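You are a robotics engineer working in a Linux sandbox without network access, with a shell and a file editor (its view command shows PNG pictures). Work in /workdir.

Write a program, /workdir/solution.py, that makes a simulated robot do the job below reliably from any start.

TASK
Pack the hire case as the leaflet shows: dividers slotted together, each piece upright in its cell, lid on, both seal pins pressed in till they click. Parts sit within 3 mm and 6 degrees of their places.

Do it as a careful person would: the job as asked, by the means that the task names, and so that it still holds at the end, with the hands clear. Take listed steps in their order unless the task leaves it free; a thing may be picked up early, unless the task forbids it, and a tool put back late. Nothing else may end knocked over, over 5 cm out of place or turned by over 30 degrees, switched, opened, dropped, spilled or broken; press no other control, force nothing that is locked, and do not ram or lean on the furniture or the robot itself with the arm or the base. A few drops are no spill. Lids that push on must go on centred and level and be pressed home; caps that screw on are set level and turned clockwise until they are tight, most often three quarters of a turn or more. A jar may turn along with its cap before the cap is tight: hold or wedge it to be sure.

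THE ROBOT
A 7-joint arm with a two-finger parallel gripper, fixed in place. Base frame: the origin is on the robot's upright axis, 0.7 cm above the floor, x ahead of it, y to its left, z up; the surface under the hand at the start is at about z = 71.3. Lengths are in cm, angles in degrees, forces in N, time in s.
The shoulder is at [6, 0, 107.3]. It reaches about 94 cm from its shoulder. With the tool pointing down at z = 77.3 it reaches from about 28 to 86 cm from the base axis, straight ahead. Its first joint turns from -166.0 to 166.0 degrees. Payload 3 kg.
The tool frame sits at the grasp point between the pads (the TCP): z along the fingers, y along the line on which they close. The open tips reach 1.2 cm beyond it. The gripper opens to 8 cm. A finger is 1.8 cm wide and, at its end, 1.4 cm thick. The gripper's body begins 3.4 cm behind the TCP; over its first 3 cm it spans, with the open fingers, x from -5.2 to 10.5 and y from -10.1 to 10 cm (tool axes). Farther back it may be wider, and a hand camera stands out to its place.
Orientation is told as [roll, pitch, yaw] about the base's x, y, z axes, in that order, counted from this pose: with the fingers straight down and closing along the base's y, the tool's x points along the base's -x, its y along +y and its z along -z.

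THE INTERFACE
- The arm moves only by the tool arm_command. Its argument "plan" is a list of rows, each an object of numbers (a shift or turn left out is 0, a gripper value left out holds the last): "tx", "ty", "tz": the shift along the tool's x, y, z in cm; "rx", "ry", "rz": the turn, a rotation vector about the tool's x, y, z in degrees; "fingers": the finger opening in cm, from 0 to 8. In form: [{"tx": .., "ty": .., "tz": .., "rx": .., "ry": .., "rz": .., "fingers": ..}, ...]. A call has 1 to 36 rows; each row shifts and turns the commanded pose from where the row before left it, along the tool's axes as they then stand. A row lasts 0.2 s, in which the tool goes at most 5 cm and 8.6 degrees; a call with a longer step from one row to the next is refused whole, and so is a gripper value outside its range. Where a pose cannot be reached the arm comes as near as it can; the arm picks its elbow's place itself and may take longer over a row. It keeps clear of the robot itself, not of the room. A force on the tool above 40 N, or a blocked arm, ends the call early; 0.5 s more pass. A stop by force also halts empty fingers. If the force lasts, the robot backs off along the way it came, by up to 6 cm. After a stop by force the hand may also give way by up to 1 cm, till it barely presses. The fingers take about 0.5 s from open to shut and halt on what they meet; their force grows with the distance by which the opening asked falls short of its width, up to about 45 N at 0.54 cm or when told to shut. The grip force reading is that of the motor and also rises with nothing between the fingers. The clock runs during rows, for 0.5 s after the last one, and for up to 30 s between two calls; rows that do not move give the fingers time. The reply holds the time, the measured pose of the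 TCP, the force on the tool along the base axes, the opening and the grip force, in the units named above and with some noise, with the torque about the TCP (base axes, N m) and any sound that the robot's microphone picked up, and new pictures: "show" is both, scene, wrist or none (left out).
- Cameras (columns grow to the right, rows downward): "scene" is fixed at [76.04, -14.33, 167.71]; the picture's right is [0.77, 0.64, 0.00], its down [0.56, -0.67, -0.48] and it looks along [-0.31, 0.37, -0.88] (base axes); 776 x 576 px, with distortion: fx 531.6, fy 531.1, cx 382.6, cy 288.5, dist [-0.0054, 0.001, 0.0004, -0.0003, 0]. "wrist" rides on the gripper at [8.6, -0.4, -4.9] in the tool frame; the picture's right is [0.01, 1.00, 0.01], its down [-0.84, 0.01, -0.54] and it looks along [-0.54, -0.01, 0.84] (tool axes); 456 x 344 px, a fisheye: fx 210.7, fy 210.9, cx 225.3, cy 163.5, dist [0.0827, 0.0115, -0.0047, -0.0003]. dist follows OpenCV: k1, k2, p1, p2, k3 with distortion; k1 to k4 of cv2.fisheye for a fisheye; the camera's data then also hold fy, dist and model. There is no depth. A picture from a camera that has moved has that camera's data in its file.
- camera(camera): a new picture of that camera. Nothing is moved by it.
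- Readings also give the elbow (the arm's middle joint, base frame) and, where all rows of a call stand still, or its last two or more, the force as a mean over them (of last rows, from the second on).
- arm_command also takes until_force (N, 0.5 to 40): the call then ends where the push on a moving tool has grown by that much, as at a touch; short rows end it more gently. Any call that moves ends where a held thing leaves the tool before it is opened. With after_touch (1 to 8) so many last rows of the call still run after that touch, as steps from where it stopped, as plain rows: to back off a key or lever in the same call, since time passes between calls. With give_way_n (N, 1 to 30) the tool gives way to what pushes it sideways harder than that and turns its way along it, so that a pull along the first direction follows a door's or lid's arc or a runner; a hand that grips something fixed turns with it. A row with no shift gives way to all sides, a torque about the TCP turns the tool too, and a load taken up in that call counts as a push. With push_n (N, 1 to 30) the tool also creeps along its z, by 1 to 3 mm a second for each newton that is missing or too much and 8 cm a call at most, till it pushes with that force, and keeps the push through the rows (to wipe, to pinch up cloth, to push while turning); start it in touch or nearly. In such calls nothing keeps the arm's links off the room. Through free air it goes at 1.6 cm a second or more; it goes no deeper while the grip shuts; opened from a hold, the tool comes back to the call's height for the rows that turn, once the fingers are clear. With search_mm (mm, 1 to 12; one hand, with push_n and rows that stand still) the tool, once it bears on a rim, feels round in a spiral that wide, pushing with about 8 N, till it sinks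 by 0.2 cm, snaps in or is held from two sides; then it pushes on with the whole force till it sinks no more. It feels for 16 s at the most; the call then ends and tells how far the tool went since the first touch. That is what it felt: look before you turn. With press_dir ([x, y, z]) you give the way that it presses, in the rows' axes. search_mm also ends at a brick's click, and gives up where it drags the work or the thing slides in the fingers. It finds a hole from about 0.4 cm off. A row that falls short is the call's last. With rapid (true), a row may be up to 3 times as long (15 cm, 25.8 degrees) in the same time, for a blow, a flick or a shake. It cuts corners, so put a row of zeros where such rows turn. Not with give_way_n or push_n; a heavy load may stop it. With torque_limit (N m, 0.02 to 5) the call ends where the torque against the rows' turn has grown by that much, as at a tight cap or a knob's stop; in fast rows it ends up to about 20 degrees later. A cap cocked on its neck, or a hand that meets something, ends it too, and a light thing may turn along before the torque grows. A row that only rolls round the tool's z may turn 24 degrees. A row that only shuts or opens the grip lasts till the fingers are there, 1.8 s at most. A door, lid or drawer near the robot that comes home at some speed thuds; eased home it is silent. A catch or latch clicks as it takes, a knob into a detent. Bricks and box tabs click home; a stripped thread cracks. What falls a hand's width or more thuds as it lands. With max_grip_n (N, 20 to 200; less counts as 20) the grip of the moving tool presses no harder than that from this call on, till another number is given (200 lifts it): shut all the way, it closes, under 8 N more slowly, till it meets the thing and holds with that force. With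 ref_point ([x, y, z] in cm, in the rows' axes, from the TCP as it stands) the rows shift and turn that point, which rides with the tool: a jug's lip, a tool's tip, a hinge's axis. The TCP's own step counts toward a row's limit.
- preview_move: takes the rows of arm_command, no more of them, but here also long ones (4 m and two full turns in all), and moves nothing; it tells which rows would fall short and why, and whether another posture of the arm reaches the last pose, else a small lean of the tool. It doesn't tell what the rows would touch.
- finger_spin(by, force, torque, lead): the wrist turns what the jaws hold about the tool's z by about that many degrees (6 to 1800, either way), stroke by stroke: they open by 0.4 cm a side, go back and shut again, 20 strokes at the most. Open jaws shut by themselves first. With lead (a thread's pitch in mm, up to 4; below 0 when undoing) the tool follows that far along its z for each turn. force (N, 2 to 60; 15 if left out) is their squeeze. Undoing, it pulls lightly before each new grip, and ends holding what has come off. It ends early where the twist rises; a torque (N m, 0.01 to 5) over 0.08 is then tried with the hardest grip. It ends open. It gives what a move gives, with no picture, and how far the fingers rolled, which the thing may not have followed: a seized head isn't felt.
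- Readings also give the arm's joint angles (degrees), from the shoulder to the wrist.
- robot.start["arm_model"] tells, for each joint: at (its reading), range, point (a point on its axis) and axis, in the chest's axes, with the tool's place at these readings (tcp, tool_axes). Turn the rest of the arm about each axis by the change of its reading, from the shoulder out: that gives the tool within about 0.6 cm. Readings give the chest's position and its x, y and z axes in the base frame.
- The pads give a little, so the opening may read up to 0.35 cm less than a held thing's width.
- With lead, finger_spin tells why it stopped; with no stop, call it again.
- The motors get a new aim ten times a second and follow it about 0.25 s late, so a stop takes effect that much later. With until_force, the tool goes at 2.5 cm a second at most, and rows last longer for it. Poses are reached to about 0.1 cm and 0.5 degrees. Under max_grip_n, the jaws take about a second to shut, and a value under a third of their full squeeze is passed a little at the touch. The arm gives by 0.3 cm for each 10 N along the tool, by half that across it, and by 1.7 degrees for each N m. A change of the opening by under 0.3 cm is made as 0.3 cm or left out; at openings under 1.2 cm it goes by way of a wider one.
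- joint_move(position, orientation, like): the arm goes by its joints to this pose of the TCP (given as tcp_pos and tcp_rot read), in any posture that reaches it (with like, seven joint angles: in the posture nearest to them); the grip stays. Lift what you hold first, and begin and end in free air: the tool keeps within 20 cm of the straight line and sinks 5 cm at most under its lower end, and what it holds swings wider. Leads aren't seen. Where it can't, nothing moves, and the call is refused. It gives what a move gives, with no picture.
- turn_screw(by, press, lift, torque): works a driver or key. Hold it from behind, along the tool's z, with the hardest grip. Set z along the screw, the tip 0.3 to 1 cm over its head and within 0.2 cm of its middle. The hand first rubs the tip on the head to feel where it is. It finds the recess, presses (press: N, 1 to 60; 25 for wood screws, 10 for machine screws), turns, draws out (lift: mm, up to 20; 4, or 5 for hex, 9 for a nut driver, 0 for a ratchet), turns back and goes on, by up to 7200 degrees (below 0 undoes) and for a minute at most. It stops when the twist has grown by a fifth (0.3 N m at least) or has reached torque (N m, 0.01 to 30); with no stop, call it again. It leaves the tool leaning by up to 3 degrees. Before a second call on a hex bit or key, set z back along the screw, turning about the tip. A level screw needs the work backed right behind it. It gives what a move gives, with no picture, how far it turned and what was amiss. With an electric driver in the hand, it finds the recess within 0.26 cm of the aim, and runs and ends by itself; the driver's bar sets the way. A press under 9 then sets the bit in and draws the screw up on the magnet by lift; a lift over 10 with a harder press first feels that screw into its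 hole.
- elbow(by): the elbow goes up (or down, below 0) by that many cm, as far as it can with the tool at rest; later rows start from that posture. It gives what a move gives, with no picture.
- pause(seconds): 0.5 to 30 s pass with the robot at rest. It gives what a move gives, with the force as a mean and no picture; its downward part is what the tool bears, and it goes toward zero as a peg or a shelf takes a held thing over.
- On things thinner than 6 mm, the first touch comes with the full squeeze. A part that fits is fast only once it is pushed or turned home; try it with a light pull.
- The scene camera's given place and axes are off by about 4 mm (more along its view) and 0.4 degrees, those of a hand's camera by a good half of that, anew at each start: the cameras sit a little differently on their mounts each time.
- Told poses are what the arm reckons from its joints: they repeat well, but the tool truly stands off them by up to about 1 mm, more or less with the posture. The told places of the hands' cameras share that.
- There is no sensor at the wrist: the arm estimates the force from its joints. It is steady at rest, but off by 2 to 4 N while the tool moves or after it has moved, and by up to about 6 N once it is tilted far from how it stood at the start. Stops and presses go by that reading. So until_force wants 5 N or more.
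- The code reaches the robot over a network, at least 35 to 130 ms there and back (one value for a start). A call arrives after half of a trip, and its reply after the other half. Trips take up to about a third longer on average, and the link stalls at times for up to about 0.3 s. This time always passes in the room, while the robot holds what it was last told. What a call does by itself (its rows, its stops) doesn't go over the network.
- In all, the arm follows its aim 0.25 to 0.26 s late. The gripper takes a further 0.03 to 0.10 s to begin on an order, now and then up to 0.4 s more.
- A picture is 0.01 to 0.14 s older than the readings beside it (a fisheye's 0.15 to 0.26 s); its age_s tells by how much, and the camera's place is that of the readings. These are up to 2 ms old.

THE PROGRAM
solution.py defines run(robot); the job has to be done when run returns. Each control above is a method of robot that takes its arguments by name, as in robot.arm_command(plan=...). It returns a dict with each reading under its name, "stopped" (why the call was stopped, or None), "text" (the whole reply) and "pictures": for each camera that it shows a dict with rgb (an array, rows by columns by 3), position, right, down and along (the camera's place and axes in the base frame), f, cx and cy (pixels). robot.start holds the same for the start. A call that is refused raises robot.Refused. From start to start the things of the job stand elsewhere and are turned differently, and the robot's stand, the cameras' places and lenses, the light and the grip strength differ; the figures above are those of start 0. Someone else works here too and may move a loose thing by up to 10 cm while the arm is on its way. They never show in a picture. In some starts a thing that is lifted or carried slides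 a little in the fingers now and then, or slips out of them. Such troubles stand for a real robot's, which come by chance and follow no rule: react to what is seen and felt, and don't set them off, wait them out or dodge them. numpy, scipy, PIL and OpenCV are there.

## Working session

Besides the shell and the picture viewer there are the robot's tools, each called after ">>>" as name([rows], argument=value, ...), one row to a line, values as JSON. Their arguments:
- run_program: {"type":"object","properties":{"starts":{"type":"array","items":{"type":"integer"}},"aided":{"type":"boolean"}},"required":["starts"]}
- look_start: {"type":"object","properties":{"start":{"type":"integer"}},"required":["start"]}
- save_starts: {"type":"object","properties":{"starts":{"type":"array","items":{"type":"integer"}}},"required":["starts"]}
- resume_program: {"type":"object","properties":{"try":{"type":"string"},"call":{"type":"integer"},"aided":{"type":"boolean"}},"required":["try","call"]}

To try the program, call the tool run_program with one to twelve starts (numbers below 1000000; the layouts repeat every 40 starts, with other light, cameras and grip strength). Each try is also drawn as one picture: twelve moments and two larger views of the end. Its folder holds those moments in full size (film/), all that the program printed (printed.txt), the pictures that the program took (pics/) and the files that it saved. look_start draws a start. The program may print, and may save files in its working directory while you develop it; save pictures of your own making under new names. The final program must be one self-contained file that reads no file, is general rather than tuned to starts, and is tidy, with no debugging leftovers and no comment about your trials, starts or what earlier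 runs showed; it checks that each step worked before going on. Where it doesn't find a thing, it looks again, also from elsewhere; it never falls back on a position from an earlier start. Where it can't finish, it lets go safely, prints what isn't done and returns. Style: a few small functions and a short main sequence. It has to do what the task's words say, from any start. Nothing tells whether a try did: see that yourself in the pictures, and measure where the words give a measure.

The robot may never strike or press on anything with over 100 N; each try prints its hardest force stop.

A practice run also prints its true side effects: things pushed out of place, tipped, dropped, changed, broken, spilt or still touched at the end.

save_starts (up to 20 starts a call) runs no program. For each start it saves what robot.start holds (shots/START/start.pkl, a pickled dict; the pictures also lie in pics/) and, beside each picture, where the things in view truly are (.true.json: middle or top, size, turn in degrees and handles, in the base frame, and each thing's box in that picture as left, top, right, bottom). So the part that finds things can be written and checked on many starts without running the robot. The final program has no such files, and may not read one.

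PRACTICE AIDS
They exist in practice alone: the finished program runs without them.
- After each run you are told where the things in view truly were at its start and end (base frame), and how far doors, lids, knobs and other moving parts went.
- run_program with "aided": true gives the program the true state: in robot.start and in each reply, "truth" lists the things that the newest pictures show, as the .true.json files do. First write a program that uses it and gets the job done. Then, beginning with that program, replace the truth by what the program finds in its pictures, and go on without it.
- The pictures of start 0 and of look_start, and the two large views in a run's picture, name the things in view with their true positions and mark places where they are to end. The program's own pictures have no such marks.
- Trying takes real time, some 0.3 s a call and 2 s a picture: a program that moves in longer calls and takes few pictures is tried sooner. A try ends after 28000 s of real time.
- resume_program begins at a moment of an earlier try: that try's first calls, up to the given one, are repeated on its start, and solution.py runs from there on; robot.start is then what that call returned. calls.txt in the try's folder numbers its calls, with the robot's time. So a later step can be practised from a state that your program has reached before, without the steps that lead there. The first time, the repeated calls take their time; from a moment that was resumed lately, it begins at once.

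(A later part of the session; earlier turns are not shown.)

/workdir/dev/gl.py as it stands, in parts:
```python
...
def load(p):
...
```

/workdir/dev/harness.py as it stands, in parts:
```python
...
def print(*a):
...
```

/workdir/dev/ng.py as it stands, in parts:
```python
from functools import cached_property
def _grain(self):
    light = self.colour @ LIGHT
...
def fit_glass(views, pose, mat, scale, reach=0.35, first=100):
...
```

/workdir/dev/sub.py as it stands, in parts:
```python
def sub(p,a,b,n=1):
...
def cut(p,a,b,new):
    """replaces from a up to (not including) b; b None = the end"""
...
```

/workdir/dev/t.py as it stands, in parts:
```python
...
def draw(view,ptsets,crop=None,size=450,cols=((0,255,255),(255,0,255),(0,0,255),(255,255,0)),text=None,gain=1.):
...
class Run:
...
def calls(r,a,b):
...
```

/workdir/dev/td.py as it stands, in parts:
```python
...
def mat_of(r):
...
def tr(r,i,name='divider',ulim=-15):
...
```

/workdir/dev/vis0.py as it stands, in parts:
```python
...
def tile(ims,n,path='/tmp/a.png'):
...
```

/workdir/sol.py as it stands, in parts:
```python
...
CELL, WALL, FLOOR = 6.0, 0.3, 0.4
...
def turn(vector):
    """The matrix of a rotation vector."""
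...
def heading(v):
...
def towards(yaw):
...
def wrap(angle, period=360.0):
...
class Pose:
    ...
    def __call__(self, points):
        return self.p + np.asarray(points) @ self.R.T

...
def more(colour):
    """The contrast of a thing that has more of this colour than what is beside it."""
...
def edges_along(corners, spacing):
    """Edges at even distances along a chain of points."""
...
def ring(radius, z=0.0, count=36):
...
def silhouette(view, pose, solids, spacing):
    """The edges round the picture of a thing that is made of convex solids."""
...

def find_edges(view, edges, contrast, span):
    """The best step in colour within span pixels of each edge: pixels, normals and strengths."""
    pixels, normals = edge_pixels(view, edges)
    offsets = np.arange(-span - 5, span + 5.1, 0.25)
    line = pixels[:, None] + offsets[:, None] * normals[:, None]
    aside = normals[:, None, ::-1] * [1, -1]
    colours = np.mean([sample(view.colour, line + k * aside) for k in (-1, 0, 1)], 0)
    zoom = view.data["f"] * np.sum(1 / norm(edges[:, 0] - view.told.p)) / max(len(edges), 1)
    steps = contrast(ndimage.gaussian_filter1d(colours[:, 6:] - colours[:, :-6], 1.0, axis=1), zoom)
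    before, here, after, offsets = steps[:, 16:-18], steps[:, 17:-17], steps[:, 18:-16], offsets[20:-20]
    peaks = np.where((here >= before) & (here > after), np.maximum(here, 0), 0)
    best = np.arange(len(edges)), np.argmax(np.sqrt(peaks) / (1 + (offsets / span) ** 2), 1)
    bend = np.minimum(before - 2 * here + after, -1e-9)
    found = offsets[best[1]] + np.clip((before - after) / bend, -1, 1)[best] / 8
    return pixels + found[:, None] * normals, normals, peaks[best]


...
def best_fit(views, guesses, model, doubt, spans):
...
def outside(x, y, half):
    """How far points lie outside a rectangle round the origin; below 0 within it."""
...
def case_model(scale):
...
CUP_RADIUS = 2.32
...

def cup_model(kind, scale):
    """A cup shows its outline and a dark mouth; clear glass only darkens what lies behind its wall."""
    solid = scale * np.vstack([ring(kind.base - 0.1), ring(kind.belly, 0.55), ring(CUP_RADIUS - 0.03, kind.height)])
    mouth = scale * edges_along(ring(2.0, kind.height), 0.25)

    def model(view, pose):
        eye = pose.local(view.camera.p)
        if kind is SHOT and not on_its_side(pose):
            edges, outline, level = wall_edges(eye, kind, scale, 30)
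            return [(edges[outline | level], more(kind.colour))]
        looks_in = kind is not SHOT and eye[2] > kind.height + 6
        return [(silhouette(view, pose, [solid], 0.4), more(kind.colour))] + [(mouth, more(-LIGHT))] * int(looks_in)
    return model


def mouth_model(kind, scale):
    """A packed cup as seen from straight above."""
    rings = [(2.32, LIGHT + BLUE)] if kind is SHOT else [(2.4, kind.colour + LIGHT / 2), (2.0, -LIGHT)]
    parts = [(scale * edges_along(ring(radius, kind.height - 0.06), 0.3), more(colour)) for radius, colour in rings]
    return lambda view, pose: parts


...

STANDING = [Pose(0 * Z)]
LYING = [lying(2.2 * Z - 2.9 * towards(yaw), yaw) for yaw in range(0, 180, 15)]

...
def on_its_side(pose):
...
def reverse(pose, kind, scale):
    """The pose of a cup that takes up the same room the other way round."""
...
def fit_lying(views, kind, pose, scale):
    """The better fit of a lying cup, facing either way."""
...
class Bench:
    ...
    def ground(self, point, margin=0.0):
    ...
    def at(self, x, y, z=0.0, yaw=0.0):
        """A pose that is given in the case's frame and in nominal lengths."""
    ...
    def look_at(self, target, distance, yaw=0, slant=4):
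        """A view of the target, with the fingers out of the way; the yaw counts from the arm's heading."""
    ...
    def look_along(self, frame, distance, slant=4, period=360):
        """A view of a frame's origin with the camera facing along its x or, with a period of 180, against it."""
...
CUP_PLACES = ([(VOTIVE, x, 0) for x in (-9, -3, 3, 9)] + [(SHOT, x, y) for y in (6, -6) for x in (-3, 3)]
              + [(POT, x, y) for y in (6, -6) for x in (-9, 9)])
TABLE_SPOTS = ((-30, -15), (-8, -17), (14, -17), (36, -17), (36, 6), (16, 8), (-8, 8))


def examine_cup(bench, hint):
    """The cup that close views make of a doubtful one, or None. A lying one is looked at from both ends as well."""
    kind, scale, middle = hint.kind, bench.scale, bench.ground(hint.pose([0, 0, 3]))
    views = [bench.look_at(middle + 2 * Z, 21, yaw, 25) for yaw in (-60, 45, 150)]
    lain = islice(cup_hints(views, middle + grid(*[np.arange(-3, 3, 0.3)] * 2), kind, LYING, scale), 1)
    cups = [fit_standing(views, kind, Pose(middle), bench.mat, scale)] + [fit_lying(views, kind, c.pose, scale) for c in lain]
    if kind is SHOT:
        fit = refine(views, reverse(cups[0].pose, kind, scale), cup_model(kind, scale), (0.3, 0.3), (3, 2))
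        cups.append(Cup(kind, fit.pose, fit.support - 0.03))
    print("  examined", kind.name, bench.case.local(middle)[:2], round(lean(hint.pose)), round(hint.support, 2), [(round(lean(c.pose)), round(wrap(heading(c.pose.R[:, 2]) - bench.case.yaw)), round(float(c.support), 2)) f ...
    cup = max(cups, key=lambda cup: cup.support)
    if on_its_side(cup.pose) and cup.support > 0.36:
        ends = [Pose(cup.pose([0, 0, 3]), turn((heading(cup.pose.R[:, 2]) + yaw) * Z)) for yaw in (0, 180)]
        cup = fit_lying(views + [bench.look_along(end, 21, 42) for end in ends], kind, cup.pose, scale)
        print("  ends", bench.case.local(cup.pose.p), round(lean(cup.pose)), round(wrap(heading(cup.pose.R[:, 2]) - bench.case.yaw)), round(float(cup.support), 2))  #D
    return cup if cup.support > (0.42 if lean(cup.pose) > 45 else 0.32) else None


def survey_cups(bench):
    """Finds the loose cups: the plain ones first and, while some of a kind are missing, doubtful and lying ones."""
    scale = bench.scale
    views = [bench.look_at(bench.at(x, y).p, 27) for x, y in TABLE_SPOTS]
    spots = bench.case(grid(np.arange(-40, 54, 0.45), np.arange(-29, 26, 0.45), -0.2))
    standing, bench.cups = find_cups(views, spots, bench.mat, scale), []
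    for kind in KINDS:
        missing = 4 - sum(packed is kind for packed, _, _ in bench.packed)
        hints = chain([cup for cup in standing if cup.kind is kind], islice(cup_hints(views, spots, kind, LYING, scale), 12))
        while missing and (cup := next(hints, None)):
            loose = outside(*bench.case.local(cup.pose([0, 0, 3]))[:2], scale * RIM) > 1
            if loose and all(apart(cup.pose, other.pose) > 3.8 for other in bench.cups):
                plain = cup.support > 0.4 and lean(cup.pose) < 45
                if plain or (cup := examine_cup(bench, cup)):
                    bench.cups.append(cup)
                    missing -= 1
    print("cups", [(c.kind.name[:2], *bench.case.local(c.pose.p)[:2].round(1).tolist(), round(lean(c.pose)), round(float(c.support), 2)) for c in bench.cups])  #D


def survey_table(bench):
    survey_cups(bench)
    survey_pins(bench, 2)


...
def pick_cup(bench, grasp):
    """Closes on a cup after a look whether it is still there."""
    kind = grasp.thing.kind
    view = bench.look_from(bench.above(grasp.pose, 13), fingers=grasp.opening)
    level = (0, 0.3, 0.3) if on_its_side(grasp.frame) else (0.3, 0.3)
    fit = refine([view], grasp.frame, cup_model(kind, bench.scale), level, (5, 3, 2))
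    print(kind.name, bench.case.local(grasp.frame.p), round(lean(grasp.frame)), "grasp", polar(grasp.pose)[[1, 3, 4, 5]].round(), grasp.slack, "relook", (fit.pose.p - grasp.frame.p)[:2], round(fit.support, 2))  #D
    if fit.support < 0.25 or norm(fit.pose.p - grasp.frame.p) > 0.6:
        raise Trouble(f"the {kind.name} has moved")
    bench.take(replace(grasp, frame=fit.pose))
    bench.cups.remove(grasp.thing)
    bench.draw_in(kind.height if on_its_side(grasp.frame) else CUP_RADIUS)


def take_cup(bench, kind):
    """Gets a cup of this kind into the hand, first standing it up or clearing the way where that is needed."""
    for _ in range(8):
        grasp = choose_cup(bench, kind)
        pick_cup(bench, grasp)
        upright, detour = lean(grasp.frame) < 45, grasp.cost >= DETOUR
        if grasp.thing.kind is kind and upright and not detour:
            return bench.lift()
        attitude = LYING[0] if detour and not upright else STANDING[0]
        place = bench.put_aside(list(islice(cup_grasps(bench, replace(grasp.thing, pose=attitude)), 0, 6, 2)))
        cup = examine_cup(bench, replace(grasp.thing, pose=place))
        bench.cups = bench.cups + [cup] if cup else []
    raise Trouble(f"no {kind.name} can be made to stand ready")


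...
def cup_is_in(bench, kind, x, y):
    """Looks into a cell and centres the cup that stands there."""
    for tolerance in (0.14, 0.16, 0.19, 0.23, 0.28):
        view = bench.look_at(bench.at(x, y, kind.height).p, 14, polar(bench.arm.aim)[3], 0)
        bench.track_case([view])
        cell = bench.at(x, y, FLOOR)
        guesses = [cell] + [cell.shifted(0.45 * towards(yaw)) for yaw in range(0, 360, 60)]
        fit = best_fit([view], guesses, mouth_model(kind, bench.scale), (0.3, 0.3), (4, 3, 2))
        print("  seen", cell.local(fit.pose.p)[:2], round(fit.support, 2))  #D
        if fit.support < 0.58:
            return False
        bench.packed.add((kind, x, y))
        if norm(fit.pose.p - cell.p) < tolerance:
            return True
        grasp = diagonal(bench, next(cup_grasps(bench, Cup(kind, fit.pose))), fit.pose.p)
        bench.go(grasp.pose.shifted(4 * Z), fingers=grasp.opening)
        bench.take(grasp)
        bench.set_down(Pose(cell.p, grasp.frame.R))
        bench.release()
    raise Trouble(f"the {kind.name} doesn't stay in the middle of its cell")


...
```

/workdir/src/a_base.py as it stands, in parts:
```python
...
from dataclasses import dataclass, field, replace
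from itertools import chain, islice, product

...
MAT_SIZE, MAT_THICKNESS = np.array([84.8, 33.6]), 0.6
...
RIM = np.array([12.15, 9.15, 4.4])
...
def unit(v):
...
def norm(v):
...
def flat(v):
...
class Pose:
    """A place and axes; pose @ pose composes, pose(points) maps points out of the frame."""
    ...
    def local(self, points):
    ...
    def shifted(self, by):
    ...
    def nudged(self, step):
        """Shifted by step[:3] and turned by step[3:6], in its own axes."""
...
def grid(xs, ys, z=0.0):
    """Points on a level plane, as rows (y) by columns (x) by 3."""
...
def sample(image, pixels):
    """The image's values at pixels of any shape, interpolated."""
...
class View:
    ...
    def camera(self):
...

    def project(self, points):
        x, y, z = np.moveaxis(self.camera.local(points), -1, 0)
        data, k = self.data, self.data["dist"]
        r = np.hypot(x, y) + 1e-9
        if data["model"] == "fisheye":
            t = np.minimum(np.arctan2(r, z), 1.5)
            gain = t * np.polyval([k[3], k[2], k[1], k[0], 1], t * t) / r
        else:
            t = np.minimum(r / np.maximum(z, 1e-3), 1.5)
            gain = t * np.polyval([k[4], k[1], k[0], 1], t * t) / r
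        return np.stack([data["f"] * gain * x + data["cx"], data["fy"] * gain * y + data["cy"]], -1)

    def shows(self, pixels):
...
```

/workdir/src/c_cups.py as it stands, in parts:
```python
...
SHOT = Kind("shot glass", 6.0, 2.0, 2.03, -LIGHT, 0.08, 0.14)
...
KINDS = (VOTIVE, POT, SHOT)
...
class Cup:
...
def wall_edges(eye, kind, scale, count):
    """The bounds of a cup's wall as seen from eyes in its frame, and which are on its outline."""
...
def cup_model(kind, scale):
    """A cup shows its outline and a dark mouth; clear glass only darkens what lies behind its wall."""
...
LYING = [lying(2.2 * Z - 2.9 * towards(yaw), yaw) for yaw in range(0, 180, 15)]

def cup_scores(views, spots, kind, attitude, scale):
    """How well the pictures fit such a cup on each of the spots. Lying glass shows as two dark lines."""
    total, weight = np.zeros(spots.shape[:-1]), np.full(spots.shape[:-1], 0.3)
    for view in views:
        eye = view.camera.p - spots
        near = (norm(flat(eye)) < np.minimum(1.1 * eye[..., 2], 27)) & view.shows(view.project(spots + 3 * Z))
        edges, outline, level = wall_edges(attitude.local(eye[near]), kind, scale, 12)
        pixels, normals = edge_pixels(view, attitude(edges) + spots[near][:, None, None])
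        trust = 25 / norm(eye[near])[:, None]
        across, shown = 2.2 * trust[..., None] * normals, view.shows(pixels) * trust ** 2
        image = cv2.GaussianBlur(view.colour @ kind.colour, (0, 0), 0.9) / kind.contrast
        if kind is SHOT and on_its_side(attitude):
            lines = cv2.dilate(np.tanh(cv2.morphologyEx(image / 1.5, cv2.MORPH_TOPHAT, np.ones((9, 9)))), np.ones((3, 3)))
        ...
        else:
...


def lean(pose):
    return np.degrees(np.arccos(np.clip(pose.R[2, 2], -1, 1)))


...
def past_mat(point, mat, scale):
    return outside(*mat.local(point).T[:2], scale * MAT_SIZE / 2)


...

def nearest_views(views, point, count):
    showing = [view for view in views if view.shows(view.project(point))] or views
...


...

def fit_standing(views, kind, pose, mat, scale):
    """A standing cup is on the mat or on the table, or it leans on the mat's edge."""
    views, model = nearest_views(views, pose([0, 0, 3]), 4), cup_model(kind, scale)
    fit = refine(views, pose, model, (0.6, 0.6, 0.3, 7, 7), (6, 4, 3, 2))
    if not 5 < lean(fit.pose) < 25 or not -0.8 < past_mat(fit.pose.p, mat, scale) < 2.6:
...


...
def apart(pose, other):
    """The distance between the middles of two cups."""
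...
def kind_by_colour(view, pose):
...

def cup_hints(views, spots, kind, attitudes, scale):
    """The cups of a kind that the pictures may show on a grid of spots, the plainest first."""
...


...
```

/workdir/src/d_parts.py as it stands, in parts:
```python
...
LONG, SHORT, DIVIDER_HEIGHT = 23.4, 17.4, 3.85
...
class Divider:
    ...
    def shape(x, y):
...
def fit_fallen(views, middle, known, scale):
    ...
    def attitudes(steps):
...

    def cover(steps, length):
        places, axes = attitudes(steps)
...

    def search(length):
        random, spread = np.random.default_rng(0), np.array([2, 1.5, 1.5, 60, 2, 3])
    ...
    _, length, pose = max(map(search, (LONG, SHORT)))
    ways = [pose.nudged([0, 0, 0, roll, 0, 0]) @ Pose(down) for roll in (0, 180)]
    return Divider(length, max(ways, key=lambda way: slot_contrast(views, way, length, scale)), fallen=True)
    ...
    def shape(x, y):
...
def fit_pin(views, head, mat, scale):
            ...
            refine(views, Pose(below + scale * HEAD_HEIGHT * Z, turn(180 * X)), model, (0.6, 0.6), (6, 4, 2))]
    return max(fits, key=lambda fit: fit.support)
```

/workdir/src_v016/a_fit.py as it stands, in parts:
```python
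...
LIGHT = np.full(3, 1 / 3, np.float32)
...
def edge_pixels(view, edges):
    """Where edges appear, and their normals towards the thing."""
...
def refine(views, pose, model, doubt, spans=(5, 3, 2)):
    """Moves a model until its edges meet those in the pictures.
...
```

```bash
cd /workdir && cat > /tmp/e.py <<'E'
exec(open('/workdir/dev/sub.py').read())
sub('a_base.py','from itertools','from functools import cached_property\nfrom itertools')
sub('a_base.py','''    def project(self''','''    @cached_property
    def grain(self):
        """The direction of the edge at each pixel, however faint it is, as a vector at twice its normal's angle."""
        dx, dy = (cv2.Scharr(self.colour @ LIGHT, -1, *order) for order in ((1, 0), (0, 1)))
        tensor = cv2.GaussianBlur(np.dstack([dx * dx - dy * dy, 2 * dx * dy, dx * dx + dy * dy]), (0, 0), 0.7)
        return tensor[..., :2] / (tensor[..., 2:] + 2 * np.median(tensor[self.clear > 0, 2]) + 1e-9)

    def project(self''')
sub('a_fit.py','''key=lambda fit: fit.support)
''','''key=lambda fit: fit.support)


def maximise(score, spread, count, rounds):
    """A narrowing random search round zero, for a score of many guesses at once. Returns the best score and guess."""
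    random, kept = np.random.default_rng(0), min(count // 10, 20)
    guesses = spread * random.normal(size=(count, len(spread)))
    for share in np.geomspace(0.4, 0.02, rounds):
        scores = score(guesses)
        best = guesses[np.argsort(-scores)[:kept]]
        guesses = np.vstack([best, np.repeat(best, 12, 0) + share * random.normal(size=(12 * kept, len(spread))) * spread])
    return scores.max(), best[0]
''')
cut('d_parts.py','    def search(length)','    ways = [','''    _, step, length = max(((*maximise(partial(cover, length), (2, 1.5, 1.5, 60, 2, 3), 3000, 20), length)
                           for length in (LONG, SHORT)), key=lambda found: found[0])
    pose = Pose(*attitudes(step))
''')
sub('d_parts.py','def cover(steps, length)','def cover(length, steps)')
sub('a_base.py','import cached_property','import cached_property, partial')
cut('c_cups.py','def cup_scores','def lean(','''def cup_scores(views, kind, poses, scale, count=12):
    """How well the pictures fit such a cup in each of an array of poses.

    Standing glass shows as faint edges of any contrast, lying glass as two dark lines.
    """
    places, axes = poses.p, np.broadcast_to(poses.R, poses.p.shape + (3,))
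    total, weight = np.zeros(places.shape[:-1]), np.full(places.shape[:-1], 0.3)
    for view in views:
        eye = view.camera.p - places
        near = (norm(flat(eye)) < np.minimum(1.1 * eye[..., 2], 27)) & view.shows(view.project(places + 3 * axes[..., 2]))
        if not near.any():
            continue
        edges, outline, level = wall_edges(np.einsum("ni,nij->nj", eye[near], axes[near]), kind, scale, count)
        pixels, normals = edge_pixels(view, edges @ axes[near][:, None].swapaxes(2, 3) + places[near][:, None, None])
        trust = 25 / norm(eye[near])[:, None]
        across, shown = 2.2 * trust[..., None] * normals, view.shows(pixels) * trust ** 2
        image = cv2.GaussianBlur(view.colour @ kind.colour, (0, 0), 0.9) / kind.contrast
        if kind is SHOT and axes[..., 2, 2].max() < 0.5:
            lines = cv2.dilate(np.tanh(cv2.morphologyEx(image / 1.5, cv2.MORPH_TOPHAT, np.ones((9, 9)))), np.ones((3, 3)))
            steps = sample(lines, pixels + across / 2) - sample(lines, pixels - 2.5 * across)
            total[near] += (steps * shown)[~level].reshape(-1, 2, count // 3).mean(2).min(1)
        else:
            steps = np.tanh(sample(image, pixels + across) - sample(image, pixels - across))
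            if kind is SHOT:
                steps = 0.3 * steps + np.real(sample(view.grain, pixels) @ [1, -1j] * (normals @ [1, 1j]) ** 2)
            total[near] += np.average(steps * shown, 1, outline | level & (kind is SHOT))
        weight[near] += shown.mean(1)
    return total / weight


''')
sub('c_cups.py','''def nearest_views''','''def standing(spots, mat, scale, margin=0.0):
    """The poses of cups that stand on the spots: on the mat, widened by the margin, on the table or leaning on its edge."""
    past, foot = past_mat(spots, mat, scale), 1.9 * scale
    out = unit(np.stack([past_mat(spots + 0.01 * axis, mat, scale) - past for axis in (X, Y, Z)], -1))
    past = (past - margin)[..., None]
    sine = MAT_THICKNESS / (np.abs(past) + foot) * (past > 0) * (past < foot)
    tilts = Rotation.from_rotvec((np.cross(Z, out) * np.arcsin(sine)).reshape(-1, 3)).as_matrix()
    return Pose(flat(spots) + (mat.p[2] - MAT_THICKNESS * (past > 0) + foot * sine) * Z, tilts.reshape(spots.shape + (3,)))


def nearest_views''')
sub('c_cups.py','outside(*mat.local(point).T[:2], scale','outside(*np.moveaxis(mat.local(point), -1, 0)[:2], scale')
cut('c_cups.py','def fit_standing','    fit = refine(views, pose, model, (0.6','''def fit_glass(views, pose, mat, scale):
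    """The best fit of a clear glass that stands near the pose."""
    def poses(steps):
        return standing(pose.p + steps, mat, scale, steps[..., 2].clip(-0.5, 0.5))

    score, step = maximise(lambda steps: cup_scores(views, SHOT, poses(steps), scale, 30), (0.3, 0.3, 0.3), 80, 4)
    return Cup(SHOT, poses(step), score)


def fit_standing(views, kind, pose, mat, scale):
    """The best fit of a cup that stands near the pose, maybe leaning on the mat's edge or upside down."""
    views, model = nearest_views(views, pose([0, 0, 3]), 4), cup_model(kind, scale)
    if kind is SHOT:
        return fit_glass(views, pose, mat, scale)
''')
cut('c_cups.py','def cup_hints',None,'''def cup_hints(views, kind, layers, scale):
    """The cups of a kind that the pictures may show in any of some grids of poses, the plainest first."""
    scores = np.array([cup_scores(views, kind, poses, scale) for poses in layers])
    score, best = scores.max(0), scores.argmax(0)
    peaks = np.argwhere((score == ndimage.maximum_filter(score, 7)) & (score > kind.least))
    for peak in sorted(map(tuple, peaks), key=lambda peak: -score[peak])[:100]:
        poses = layers[best[peak]]
        pose = Pose(poses.p[peak], np.broadcast_to(poses.R, score.shape + (3, 3))[peak])
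        if any(kind_by_colour(view, pose) is kind for view in nearest_views(views, pose.p, 2)):
            yield Cup(kind, pose, score[peak])


def lying_hints(views, kind, spots, scale):
    yield from cup_hints(views, kind, [attitude.shifted(spots) for attitude in LYING], scale)


def find_cups(views, spots, mat, scale):
    """The standing cups on a grid of spots, the plainest first."""
    found, cups = [], []
    for kind in KINDS:
        for hint in cup_hints(views, kind, [standing(spots, mat, scale)], scale):
            if all(apart(cup.pose, hint.pose) > 3.6 for cup in found if cup.support > 0.45):
                cup = fit_standing(views, kind, hint.pose, mat, scale)
                found.append(cup if kind is SHOT else replace(cup, support=0.6 * cup.support + 0.4 * hint.support))
    for cup in sorted(found, key=lambda cup: -cup.support):
        if cup.support > 0.25 and all(apart(other.pose, cup.pose) > 3.8 for other in cups):
            cups.append(cup)
    return cups
''')
E
python3 /tmp/e.py; dev/mk.sh dev/harness.py; cp /tmp/ds.pkl dev/ds.pkl
cat > dev/ev2.py <<'E'
exec(open('/workdir/dev/gl.py').read())
D=pickle.load(open('/workdir/dev/ds.pkl','rb'))
def ld(d):
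    r=Run(d['run']); s=r.scale
    try: r.mat=mat_of(r)
    except Exception: r.mat=r.case.nudged([-2.45*s,-4.32*s,0,0,0,0])
    if os.path.exists(r.path+'/cal2.pkl'): r.mat=Pose(*pickle.load(open(r.path+'/cal2.pkl','rb'))[:2])
    return r
def job(d):
    r=ld(d); s=r.scale; V=[r.view(j) for j in d['ids']]; t0=time.time()
    spots = r.case(grid(np.arange(-40 if len(V)>6 else -24, 54, 0.4), np.arange(-29, 26, 0.4), -0.2)); out=[]
    loose=lambda p: outside(*r.case.local(np.array(p))[:2], s*RIM)>1
    C=[c for c in find_cups(V,spots,r.mat,s) if loose(c.pose([0,0,3]))]; left=[t for t in d['T'] if loose(t['centre']) and t['tilt']<30]
    for c in C:
        mid=c.pose([0,0,3]); t=min(d['T'],key=lambda t:norm(flat(t['centre']-mid))); e=norm(flat(t['centre']-mid))
        ok=e<.7 and t['name']==c.kind.name and t in left
        if ok: left.remove(t)
        out.append(('T' if ok else 'F',c.kind.name[:2],round(float(c.support),2),round(float(e),2),r.case.local(mid)[:2].round().tolist(),t['name'][:2],t['tilt'],round(lean(c.pose))))
    out+=[('M',t['name'][:2],0,0,r.case.local(np.array(t['centre']))[:2].round().tolist(),'',t['tilt'],0) for t in left]
    return d['run'],d['ids'][0],out,time.time()-t0
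if __name__=='__main__':
    S={}
    for d in D:
        if d['k']=='sv' and d['T']: S.setdefault(d['run'],[]).append(d)
    J=[d for k,v in S.items() if k[:3]>='016' for d in ([v[0]]+v[2:][-1:])]
    R=Pool(2).map(job,J,1); pickle.dump(R,open('/tmp/ev2.pkl','wb')); print(len(R),np.mean([x[3] for x in R]))
E
cat > dev/ev2b.py <<'E'
import pickle,numpy as np
R=pickle.load(open('/tmp/ev2.pkl','rb')); A=[(r[0],r[1],*o) for r in R for o in r[2]]
for k in ('vo','sa','sh'):
    T=np.array([[a[4],a[5],abs(a[8]-a[9])] for a in A if a[2]=='T' and a[3]==k]); print(k,len(T),np.percentile(T,[0,1,5,50,95,99,100],axis=0).T.round(2).tolist())
B=[a for a in A if a[2]=='M' or a[2]=='F' and a[4]>.36 and not (a[3]=='sa' and a[4]>.5 and a[5]>3) or a[2]=='T' and a[4]<.36]
print(len(B))
for a in B[:45]: print(*a)
E
time python3 dev/ev2.py; python3 dev/ev2b.py
```

```text
133 4.4491135643837145
vo 442 [[0.47, 0.52, 0.58, 0.71, 0.79, 0.82, 0.85], [0.0, 0.01, 0.02, 0.07, 0.17, 0.23, 0.25], [0.0, 0.0, 0.0, 0.0, 2.0, 3.0, 11.0]]
sa 384 [[0.41, 0.45, 0.55, 0.74, 0.84, 0.87, 0.89], [0.01, 0.02, 0.03, 0.08, 0.2, 0.26, 0.29], [0.0, 0.0, 0.0, 0.0, 1.85, 3.0, 10.0]]
sh 478 [[0.33, 0.38, 0.44, 0.61, 0.75, 0.79, 0.86], [0.0, 0.01, 0.03, 0.1, 0.24, 0.34, 0.48], [0.0, 0.0, 0.0, 0.0, 1.0, 9.23, 12.0]]
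5
016_start12 125 T sh 0.35 0.46 [26.0, 15.0] sh 12 0
030_start0 261 F sh 0.37 5.6 [-7.0, -28.0] sh 10 0
032_start54 124 F sh 0.64 8.82 [41.0, 11.0] sa 11 0
032_start54 124 T sh 0.33 0.14 [5.0, -12.0] sh 0 0
036_start72 415 T sh 0.34 0.06 [52.0, 9.0] sh 0 0
real	5m6.778s
user	9m56.362s
sys	0m8.941s
```

```bash
cd /workdir && cat > /tmp/x.py <<'E'
exec(open('/workdir/dev/td.py').read())
import collections
S=collections.defaultdict(list)
for p in sorted(glob.glob('/workdir/runs/0[23]*/out.txt')):
    L=open(p).read().splitlines(); kind=None; tr_=False
    for l in L:
        m=re.match(r'\[\d+\] (votive|shot|sauce)',l)
        if m: kind=m.group(1); tr_=False
        if re.match(r'\[\d+\] (lid|divider) ',l): kind=None
        if 'TROUBLE' in l: tr_=True
        m=re.match(r'\[\d+\]   seen \[[^\]]*\] (\S+)$',l)
        if m and kind: S[kind,tr_].append(float(m.group(1)))
for k,v in sorted(S.items()): v=np.sort(v); print(k,len(v),v[:8] if not k[1] else v[-10:])
D=pickle.load(open('/workdir/dev/ds.pkl','rb')); seen=set(); P=[]
for d in D:
    if d['k']=='sv' and d['run'] not in seen and d['ids'][0]<30:
        seen.add(d['run']); c=Pose(*pickle.load(open('/workdir/runs/'+d['run']+'/cal.pkl','rb'))[:2]); P+=[c.local(np.array(t['centre'])) for t in d['T']]
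print(np.percentile(P,[0,1,99,100],axis=0))
E
python3 /tmp/x.py
```

```text
('sauce', False) 200 [0.76 0.78 0.79 0.8  0.83 0.84 0.84 0.84]
('sauce', True) 26 [0.25 0.25 0.25 0.26 0.26 0.27 0.3  0.39 0.47 0.47]
('shot', False) 210 [0.2  0.2  0.22 0.29 0.33 0.33 0.45 0.49]
('shot', True) 53 [0.45 0.47 0.47 0.47 0.49 0.49 0.49 0.49 0.51 0.78]
('votive', False) 222 [0.41 0.57 0.57 0.58 0.59 0.59 0.62 0.65]
('votive', True) 52 [0.29 0.29 0.3  0.34 0.34 0.45 0.47 0.52 0.54 0.6 ]
[[-12.94  -23.74    2.05 ]
 [ -5.955 -23.241   2.151]
 [ 42.753  14.494   3.09 ]
 [ 43.777  14.93    3.12 ]]
```

```bash
cd /workdir && cat > /tmp/x.py <<'E'
src=open('/workdir/dev/ev2.py').read(); exec(src[:src.index('def job')])
def job(p):
    r=ld(dict(run=p[14:])); s=r.scale; out=[]; case=r.case
    for i in r.idx:
        if not r.L[i][3].endswith('cup_is_in/look_at/look_from/follow/_command') and 'cup_is_in/look_at' not in r.L[i][3]: continue
        v=r.view(i); r.cache.clear(); case=refine([v], case, case_model(s), (0.5, 0.5, 0, 0, 0, 1), (8,5, 3, 2)).pose
        c=case.local(v.told.p)/s; kind,x,y=min(CUP_PLACES,key=lambda q:norm(c[:2]-q[1:]))
        if norm(c[:2]-[x,y])>1.6: out.append((p[14:],i,kind.name[:2],-1,0,0,0,0)); continue
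        cell=case.nudged([s*x,s*y,s*FLOOR,0,0,0]); T=r.L[i][2].get('truth')
        if not T: continue
        there=any(norm(flat(t['centre']-cell.p))<1 and t['name']==kind.name for t in T)
        guesses = [cell] + [cell.shifted(0.45 * towards(yaw)) for yaw in range(0, 360, 60)]
        fit = best_fit([v], guesses, mouth_model(kind, s), (0.3, 0.3), (4, 3, 2))
        al=[]
        for rad in (2.32,2.15,2.0):
            px,n=edge_pixels(v,fit.pose(s*edges_along(ring(rad,kind.height-.06),.2))); al.append(np.real(sample(v.grain, px) @ [1, -1j] * (n @ [1, 1j]) ** 2)[v.shows(px)].mean())
        out.append((p[14:],i,kind.name[:2],int(there),fit.support,*al))
    return out
if __name__=='__main__':
    P=[p for p in sorted(glob.glob('/workdir/runs/03[0236]*')) if os.path.exists(p+'/cal.pkl')]
    R=sum(Pool(2).map(job,P,1),[]); pickle.dump(R,open('/tmp/cin.pkl','wb'))
    print(sum(x[3]<0 for x in R))
    for k in ('vo','sh','sa'):
        for t in (0,1):
            A=np.array([x[4:] for x in R if x[2]==k and x[3]==t]); print(k,t,len(A),np.percentile(A,[0,2,50,98,100],axis=0).T.round(2).tolist())
E
time python3 /tmp/x.py
```

```text
2
vo 0 12 [[0.22, 0.22, 0.25, 0.28, 0.28], [0.33, 0.34, 0.44, 0.56, 0.56], [0.22, 0.22, 0.38, 0.6, 0.61], [0.18, 0.18, 0.38, 0.57, 0.58]]
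vo 1 193 [[0.47, 0.59, 0.97, 1.0, 1.0], [0.81, 0.88, 0.96, 0.97, 0.97], [0.76, 0.81, 0.87, 0.94, 0.95], [0.47, 0.54, 0.95, 0.97, 0.97]]
sh 0 20 [[0.37, 0.38, 0.44, 0.5, 0.51], [0.32, 0.32, 0.38, 0.46, 0.46], [0.21, 0.22, 0.27, 0.38, 0.4], [0.2, 0.2, 0.24, 0.41, 0.43]]
sh 1 190 [[0.65, 0.71, 0.88, 1.0, 1.0], [0.52, 0.6, 0.75, 0.87, 0.88], [0.34, 0.38, 0.54, 0.69, 0.72], [0.1, 0.11, 0.23, 0.4, 0.49]]
sa 0 55 [[0.22, 0.25, 0.95, 1.0, 1.0], [0.26, 0.33, 0.97, 0.98, 0.98], [0.19, 0.23, 0.91, 0.95, 0.95], [0.21, 0.22, 0.96, 0.98, 0.98]]
sa 1 139 [[0.78, 0.84, 0.97, 1.0, 1.0], [0.87, 0.89, 0.97, 0.98, 0.98], [0.83, 0.85, 0.92, 0.96, 0.96], [0.94, 0.94, 0.96, 0.98, 0.98]]
real	0m28.140s
user	0m53.325s
sys	0m0.718s
```

```bash
cd /workdir && cat > /tmp/e.py <<'E'
exec(open('/workdir/dev/sub.py').read())
sub('a_base.py','np.asarray(points) @ self.R.T','np.asarray(points) @ self.R.swapaxes(-1, -2)')
sub('a_fit.py','''def find_edges''','''def alignment(view, pixels, normals):
    """From 1 where the picture has edges with these normals to -1 where its edges run across them."""
    return np.real(sample(view.grain, pixels) @ [1, -1j] * (normals @ [1, 1j]) ** 2)


def find_edges''')
sub('c_cups.py','np.real(sample(view.grain, pixels) @ [1, -1j] * (normals @ [1, 1j]) ** 2)','alignment(view, pixels, normals)')
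cut('c_cups.py','def cup_model','def mouth_model','''def cup_model(kind, scale):
    """A cup shows its outline and, unless it is clear, a dark mouth."""
    solid = scale * np.vstack([ring(kind.base - 0.1), ring(kind.belly, 0.55), ring(CUP_RADIUS - 0.03, kind.height)])
    mouth = scale * edges_along(ring(2.0, kind.height), 0.25)

    def model(view, pose):
        looks_in = kind is not SHOT and pose.local(view.camera.p)[2] > kind.height + 6
        return [(silhouette(view, pose, [solid], 0.4), more(kind.colour))] + [(mouth, more(-LIGHT))] * int(looks_in)
    return model


''')
sub('c_cups.py','STANDING = [Pose(0 * Z)]\n','')
cut('c_cups.py','def fit_glass','    fit = refine(views, pose, model, (0.6','''def fit_glass(views, poses, scale):
    """The best fit of a standing clear glass among poses(steps), for small steps in three measures."""
    score, step = maximise(lambda steps: cup_scores(views, SHOT, poses(steps), scale, 30), (0.3, 0.3, 0.3), 80, 4)
    return Cup(SHOT, poses(step), score)


def fit_standing(views, kind, pose, mat, scale):
    """The best fit of a cup that stands near the pose, maybe leaning on the mat's edge or upside down."""
    views, model = nearest_views(views, pose([0, 0, 3]), 4), cup_model(kind, scale)
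    if kind is SHOT:
        return fit_glass(views, lambda steps: standing(pose.p + steps, mat, scale, steps[..., 2].clip(-0.5, 0.5)), scale)
''')
cut('h_cups.py','def examine_cup','def survey_table','''def examine_cup(bench, hint):
    """The cup that close views make of a doubtful one, or None. A lying one is looked at from both ends as well."""
    kind, scale, middle = hint.kind, bench.scale, bench.ground(hint.pose([0, 0, 3 * (lean(hint.pose) > 45)]))
    views = [bench.look_at(middle + 2 * Z, 21, yaw, 25) for yaw in (-60, 45, 150)]
    cups = [fit_standing(views, kind, Pose(middle), bench.mat, scale)]
    if kind is SHOT:
        other_way = fit_glass(views, lambda steps: reverse(cups[0].pose, kind, scale).shifted(flat(steps)), scale)
        cups.append(replace(other_way, support=other_way.support - 0.04))
    for lain in islice(lying_hints(views, kind, middle + grid(*[np.arange(-3, 3, 0.3)] * 2), scale), 1):
        cups.append(fit_lying(views, kind, lain.pose, scale))
    print("  examined", kind.name, bench.case.local(middle)[:2], round(lean(hint.pose)), round(hint.support, 2), [(round(lean(c.pose)), round(wrap(heading(c.pose.R[:, 2]) - bench.case.yaw)), round(float(c.support), 2)) for c in cups])  #D
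    cup = max((cup for cup in cups if cup.support > (0.38 if lean(cup.pose) > 45 else 0.28)), key=lambda cup: cup.support, default=None)
    if cup and on_its_side(cup.pose):
        ends = [Pose(cup.pose([0, 0, 3]), turn((heading(cup.pose.R[:, 2]) + yaw) * Z)) for yaw in (0, 180)]
        cup = fit_lying(views + [bench.look_along(end, 21, 42) for end in ends], kind, cup.pose, scale)
        print("  ends", bench.case.local(cup.pose.p), round(lean(cup.pose)), round(wrap(heading(cup.pose.R[:, 2]) - bench.case.yaw)), round(float(cup.support), 2))  #D
        return cup if cup.support > 0.42 else None
    return cup


def survey_cups(bench):
    """Finds the loose cups: the plain ones first and, while some of a kind are missing, doubtful and lying ones."""
    scale = bench.scale
    views = [bench.look_at(bench.at(x, y).p, 27) for x, y in TABLE_SPOTS]
    spots = bench.case(grid(np.arange(-40, 54, 0.4), np.arange(-27, 26, 0.4), -0.2))
    upright, bench.cups = find_cups(views, spots, bench.mat, scale), []
    for kind in KINDS:
        missing = 4 - sum(packed is kind for packed, _, _ in bench.packed)
        hints = chain([cup for cup in upright if cup.kind is kind], islice(lying_hints(views, kind, spots, scale), 12))
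        others = [cup for cup in upright if cup.kind is not kind and cup.support > PLAIN]
        while missing and (cup := next(hints, None)):
            loose = outside(*bench.case.local(cup.pose([0, 0, 3]))[:2], scale * RIM) > 1
            if loose and all(apart(cup.pose, other.pose) > 3.8 for other in others + bench.cups):
                if cup.support > PLAIN and lean(cup.pose) < 45 or (cup := examine_cup(bench, cup)):
                    bench.cups.append(cup)
                    missing -= cup.support > PLAIN
    print("cups", [(c.kind.name[:2], *bench.case.local(c.pose.p)[:2].round(1).tolist(), round(lean(c.pose)), round(float(c.support), 2)) for c in bench.cups])  #D


''')
sub('h_cups.py','TABLE_SPOTS = ','PLAIN = 0.39        # the support from which there is no doubt about a cup\nTABLE_SPOTS = ')
sub('h_cups.py','''    level = (0, 0.3, 0.3) if on_its_side(grasp.frame) else (0.3, 0.3)
    fit = refine([view], grasp.frame, cup_model(kind, bench.scale), level, (5, 3, 2))
''','''    if kind is SHOT and not on_its_side(grasp.frame):
        fit = fit_glass([view], lambda steps: grasp.frame.shifted(flat(steps)), bench.scale)
    else:
        level = (0, 0.3, 0.3) if on_its_side(grasp.frame) else (0.3, 0.3)
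        fit = refine([view], grasp.frame, cup_model(kind, bench.scale), level, (5, 3, 2))
''')
sub('h_cups.py','if fit.support < 0.25 or norm(fit.pose.p - grasp.frame.p) > 0.6:','if fit.support < 0.22 or norm(fit.pose.p - grasp.frame.p) > 0.7:')
sub('h_cups.py','else STANDING[0]','else Pose(0 * Z)')
sub('h_cups.py','''        print("  seen", cell.local(fit.pose.p)[:2], round(fit.support, 2))  #D
        if fit.support < 0.58:
''','''        rim = edge_pixels(view, fit.pose(bench.scale * edges_along(ring(CUP_RADIUS, kind.height - 0.06), 0.2)))
        print("  seen", cell.local(fit.pose.p)[:2], round(fit.support, 2), round(alignment(view, *rim).mean(), 2))  #D
        if fit.support + alignment(view, *rim).mean() < 1.1:
''')
E
python3 /tmp/e.py; dev/mk.sh dev/harness.py; grep -n STANDING sol.py
awk -F'[][]' '$2>90 && $2<330' runs/036_start76/out.txt | grep -v "cups\|pin\|examined" | cut -c1-170 | head -40
```

```text
[93] store [-28.48   2.65  -0.24] [(17.4, -32.7, -20.0, 0.0), (17.4, -30.3, -14.2, 0.0), (17.4, -27.8, -17.5, 0.0)] 3
[96] divider 17.4 grasp [1.28 0.   3.22] 1.6 relook [ 0.02 -0.    0.  ] 1.0
[103] TROUBLE stopped in row 8: the held thing left the tool; the commanded pose is now the measured one
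[108]   seen [ 0.02 -0.13  0.99] [0.   0.64 0.1 ] 0.17
[127]   stray score 0.8
[130]   fallen 17.4 [-25.05 -11.67   1.04] 87 True
[130] store [-28.48   2.62  -0.23] [(17.4, -32.7, -20.0, 0.0), (17.4, -27.8, -17.5, 0.0), (17.4, -25.1, -11.7, 1.0)] 2
[133] divider 17.4 grasp [-5.18  0.    3.22] 1.6 relook [-0.02 -0.04  0.  ] 1.0
[148]   down [-0.02  0.01 -0.02] [-0.    0.1   0.15] 0.28
[152]   track [ 0.04 -0.12  0.  ] 0.38 0.99
[152]   seen [ 0.05  0.   -0.02] [-0.   -0.   -0.13] 1.0
[159]   stray score 0.8
[162]   fallen 17.4 [-24.86 -11.66   1.17] 89 True
[162] store [-28.51   2.66  -0.23] [(17.4, -27.8, -17.4, 0.0), (17.4, -24.9, -11.7, 1.2)] 1
[165] divider 17.4 grasp [0.   0.   3.22] 1.6 relook [ 0.01 -0.07  0.  ] 0.99
[180]   down [-0.1  -0.02 -0.03] [-0.1   0.2   0.01] 0.28
[184]   seen [ 0.05  0.04 -0.05] [0.   0.03 0.18] 1.0
[191]   stray score 0.8
[194]   fallen 17.4 [-25.1  -11.61   1.03] 86 True
[194] store [-28.5    2.69  -0.22] [(17.4, -25.1, -11.6, 1.0)] 0
[195]   plan True [10.73  1.9   1.5 ] 3.82 1.4 3.0
[207]   stray score 0.8
[210]   fallen 17.4 [-24.9  -11.61   1.14] 88 True
[210] store [-28.5    2.68  -0.22] [(17.4, -24.9, -11.6, 1.1)] 0
[211]   plan True [10.43  1.91  1.5 ] 3.82 1.4 2.7
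[223]   stray score 0.8
[226]   fallen 17.4 [-24.75 -11.62   1.19] 87 True
[226] store [-28.51   2.72  -0.28] [(17.4, -24.7, -11.6, 1.2)] 0
[227]   plan True [-17.93   1.9    1.5 ] 3.83 1.4 10.2
[238]   stray score 0.8
[241]   fallen 17.4 [-24.84 -11.61   1.16] 89 True
[241] store [-28.52   2.7   -0.23] [(17.4, -24.8, -11.6, 1.2)] 0
[242]   plan True [-18.83   1.91   1.5 ] 3.82 1.4 11.1
[253]   stray score 0.8
[256]   fallen 17.4 [-25.03 -11.61   1.19] 87 True
[256] store [-28.51   2.7   -0.23] [(17.4, -25.0, -11.6, 1.2)] 0
[257]   plan True [-19.43   1.9    1.96] 3.81 1.4 11.7
[262]   shoved 4.2 [-0.35  0.51  0.84] [0.4, -2.2, -0.4]
[271]   stray score 0.77
[274]   fallen 17.4 [-28.74 -11.24   0.81] 88 True
```

```bash
cd /workdir && rm -f /tmp/a.png; cat > /tmp/x.py <<'E'
exec(open('/workdir/dev/td.py').read())
r=Run('036_start76'); calls(r,195,201); calls(r,228,231); tr(r,193); tr(r,273)
ids=[i for i in r.idx if 184<i<194][-5:]+[273]
tile([draw(r.view(i),[],size=520,text=i) for i in ids],3)
E
python3 /tmp/x.py | cut -c1-200
```

```text
196 arm_ 18 shove_divider/go/follow t 547.1 [-36.37  -9.61   9.99] F [-0.6, -0.8, -0.7] w 0.0   
197 arm_ 14 lower/feel/follow t 550.5 [-36.41  -9.53   3.61] F [0.0, 0.1, 0.7] w 0.0   
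198 arm_ 7 lower/feel/follow t 552.3 [-36.36  -9.65   2.56] F [-0.6, 0.8, -0.6] w 0.0 stopped in row 6: the force on the tool changed by  
199 arm_ 8 shove_divider/shift/follow t 554.5 [-36.37  -9.61   7.48] F [-0.6, 0.3, -0.2] w 0.0   
200 arm_ 11 look_at/look_from/follow t 557.2 [-30.2    5.8   21.41] F [-0.6, 0.3, -0.4] w 8.0   P
201 arm_ 7 look_at/look_from/follow t 559.2 [-30.21  -3.57  19.88] F [0.2, -0.3, 0.0] w 8.0   P
228 arm_ 18 shove_divider/go/follow t 642.4 [-13.2   -9.85  10.  ] F [0.5, 0.3, -0.4] w 0.0   
229 arm_ 12 lower/feel/follow t 645.1 [-13.17  -9.87   5.69] F [-0.2, -1.3, 0.9] w 0.0 stopped in row 11: the force on the tool changed b  
230 arm_ 8 shove_divider/shift/follow t 647.2 [-13.19  -9.85  10.7 ] F [-0.5, -0.4, -1.0] w 0.0   
231 arm_ 11 look_at/look_from/follow t 650.0 [-30.2    5.77  21.41] F [0.0, -0.9, -0.9] w 7.96   P
193 [('short', [-25.0, -9.75, 1.18], 90)]
273 [('short', [-28.61, -9.36, 0.88], 90)]
```

View /tmp/a.png

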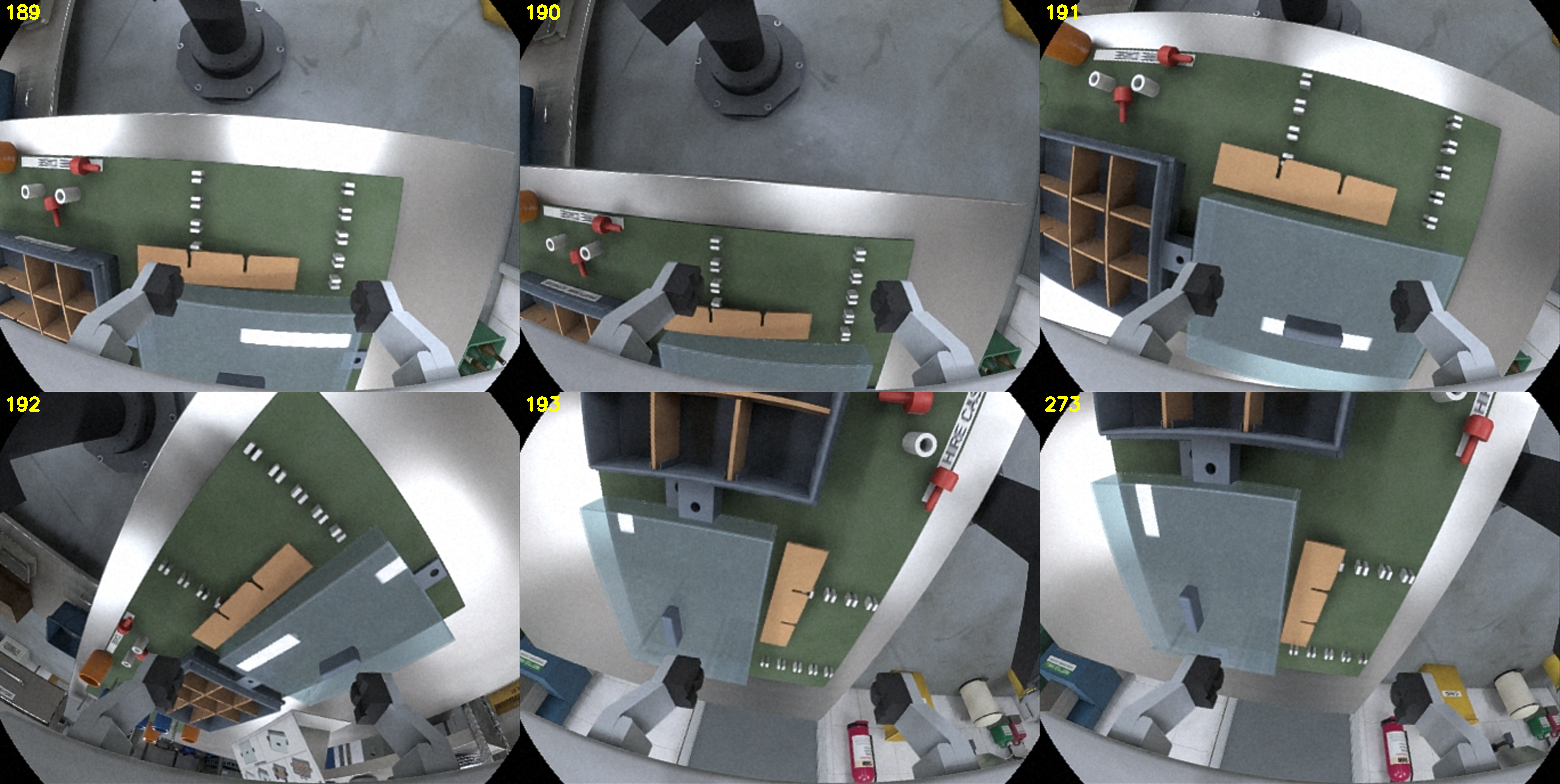

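```bash
cd /workdir && awk -F'[][]' '$2>25 && $2<300' runs/036_start73/out.txt | grep -v "cups\|pin\|examined\|stray" | cut -c1-150 | sed -n '12,62p'
```

```text
[76]   down [ 0.15 -0.01  2.24] [-0.3   0.   -0.18] 0.29
[78]   down [ 0.22 -0.04  2.25] [-0.2   0.   -0.07] 0.29
[80]   down [-0.02  0.01  2.24] [-0.2   0.1  -0.07] 0.29
[82]   down [ 0.33 -0.01  2.21] [-0.3   0.   -0.08] 0.29
[84]   down [-0.05 -0.02  2.25] [-0.2   0.1  -0.07] 0.29
[85] TROUBLE the divider doesn't go in
[89]   down [-0.06 -0.09  0.21] [-0.01 -0.22 -0.2 ] 0.29
[94]   track [ 0.14 -0.    0.  ] -0.01 0.86
[94]   seen [-0.21  0.13  0.82] [ 0.   -2.87 -0.  ] 0.12
[116]   fallen 23.4 [-37.53   2.45   3.79] 93 True
[116] store [-36.41   7.11  -0.29] [(23.4, -29.4, -11.6, 0.0), (17.4, -29.4, -14.1, 0.0), (17.4, -29.4, -16.6, 0.0), (17.4, -29.3, -20.1, 0.0), (23.4,
[119] divider 23.4 grasp [-1.78  0.    3.1 ] 0.75 relook [ 0.04 -0.04  0.  ] 0.93
[134]   down [ 0.1  -0.01  0.02] [ 0.1  -0.2  -0.14] 0.29
[138]   seen [-0.06 -0.   -0.06] [-0.    0.04 -0.05] 0.95
[148]   fallen 23.4 [-37.54   2.45   3.81] 93 True
[148] store [-36.43   7.08  -0.29] [(17.4, -29.5, -14.1, 0.0), (17.4, -29.5, -16.6, 0.0), (17.4, -29.3, -20.1, 0.0), (23.4, -37.5, 2.4, 3.8)] 3
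[149]   plan True [3.73 1.85 1.5 ] 3.71 1.4 -6.6
[155]     scoop 3.70575678999373 3.71 [-0.2 -0.2 -0.2]
[157]     scoop 3.20575678999373 3.31 [-0.2  0.4 -0.6]
[159]     scoop 2.70575678999373 2.74 [-2.8  1.3  2.9]
[161]     scoop 2.20575678999373 2.27 [-4.3 -0.3  4.2]
[163]     scoop 1.70575678999373 1.73 [-4.3 -0.3  3.6]
[165]     scoop 1.20575678999373 1.26 [-2.7  0.4  3. ]
[167]     scoop 0.5 0.58 [-2.1 -0.4  4. ]
[169] TROUBLE the fingers missed
[174]   seen [-0.08  0.13  0.79] [-0.   -1.08  0.01] 0.18
[201]   fallen 23.4 [-38.05   4.21   3.71] 91 True
[201] store [-36.14   8.9   -0.25] [(17.4, -29.4, -14.2, 0.0), (17.4, -29.4, -16.6, 0.0), (17.4, -29.3, -20.1, 0.0), (23.4, -38.0, 4.2, 3.7)] 3
[202]   plan True [4.03 1.85 1.5 ] 3.7 1.4 -6.3
[208]     scoop 3.6973223332917873 3.67 [-0.1 -0.1  0.4]
[210]     scoop 3.1973223332917873 3.17 [-1.2  0.7  0.4]
[212]     scoop 2.6973223332917873 2.66 [-0.4 -1.  -1.1]
[214]     scoop 2.1973223332917873 2.2 [ 0.1 -0.1  2.9]
[216]     scoop 1.6973223332917873 1.73 [-3.4 -2.6  3.5]
[218]     scoop 1.1973223332917873 1.26 [-2.9 -2.9  3. ]
[220]     scoop 0.5 0.54 [-1.8 -1.7  3.5]
[222] TROUBLE the fingers missed
[227]   seen [-0.08  0.15  0.79] [-0.   -1.14 -0.08] 0.17
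[252]   fallen 23.4 [-38.44   6.29   3.64] 91 True
[252] store [-35.48  10.54  -0.32] [(17.4, -29.4, -14.1, 0.0), (17.4, -29.4, -16.6, 0.0), (17.4, -29.3, -20.1, 0.0), (23.4, -38.4, 6.3, 3.6)] 3
[253]   plan True [-4.03  1.85  1.5 ] 3.7 1.4 -6.3
[259]     scoop 3.6980708914464837 3.67 [0.  0.  0.1]
[261]     scoop 3.1980708914464837 3.6 [ 0.1 -1.9  0.3]
[268]   down [ 0.02 -0.03 -0.15] [-0.08 -0.08  0.07] 3.56
[291]   fallen 23.4 [-36.23   8.26   3.79] 53 True
[291] store [-15.3   19.29   0.  ] [(17.4, -29.5, -14.1, 0.0), (17.4, -29.4, -16.6, 0.0), (17.4, -29.3, -20.1, 0.0), (23.4, -36.2, 8.3, 3.8)] 3
[292]   plan True [0.13 1.48 1.5 ] 3.14 1.4 -10.2
[295] TROUBLE something is in the hand's way
[298]   seen [-0.09  0.15  0.79] [ 0.   -1.13 -0.16] 0.17
```

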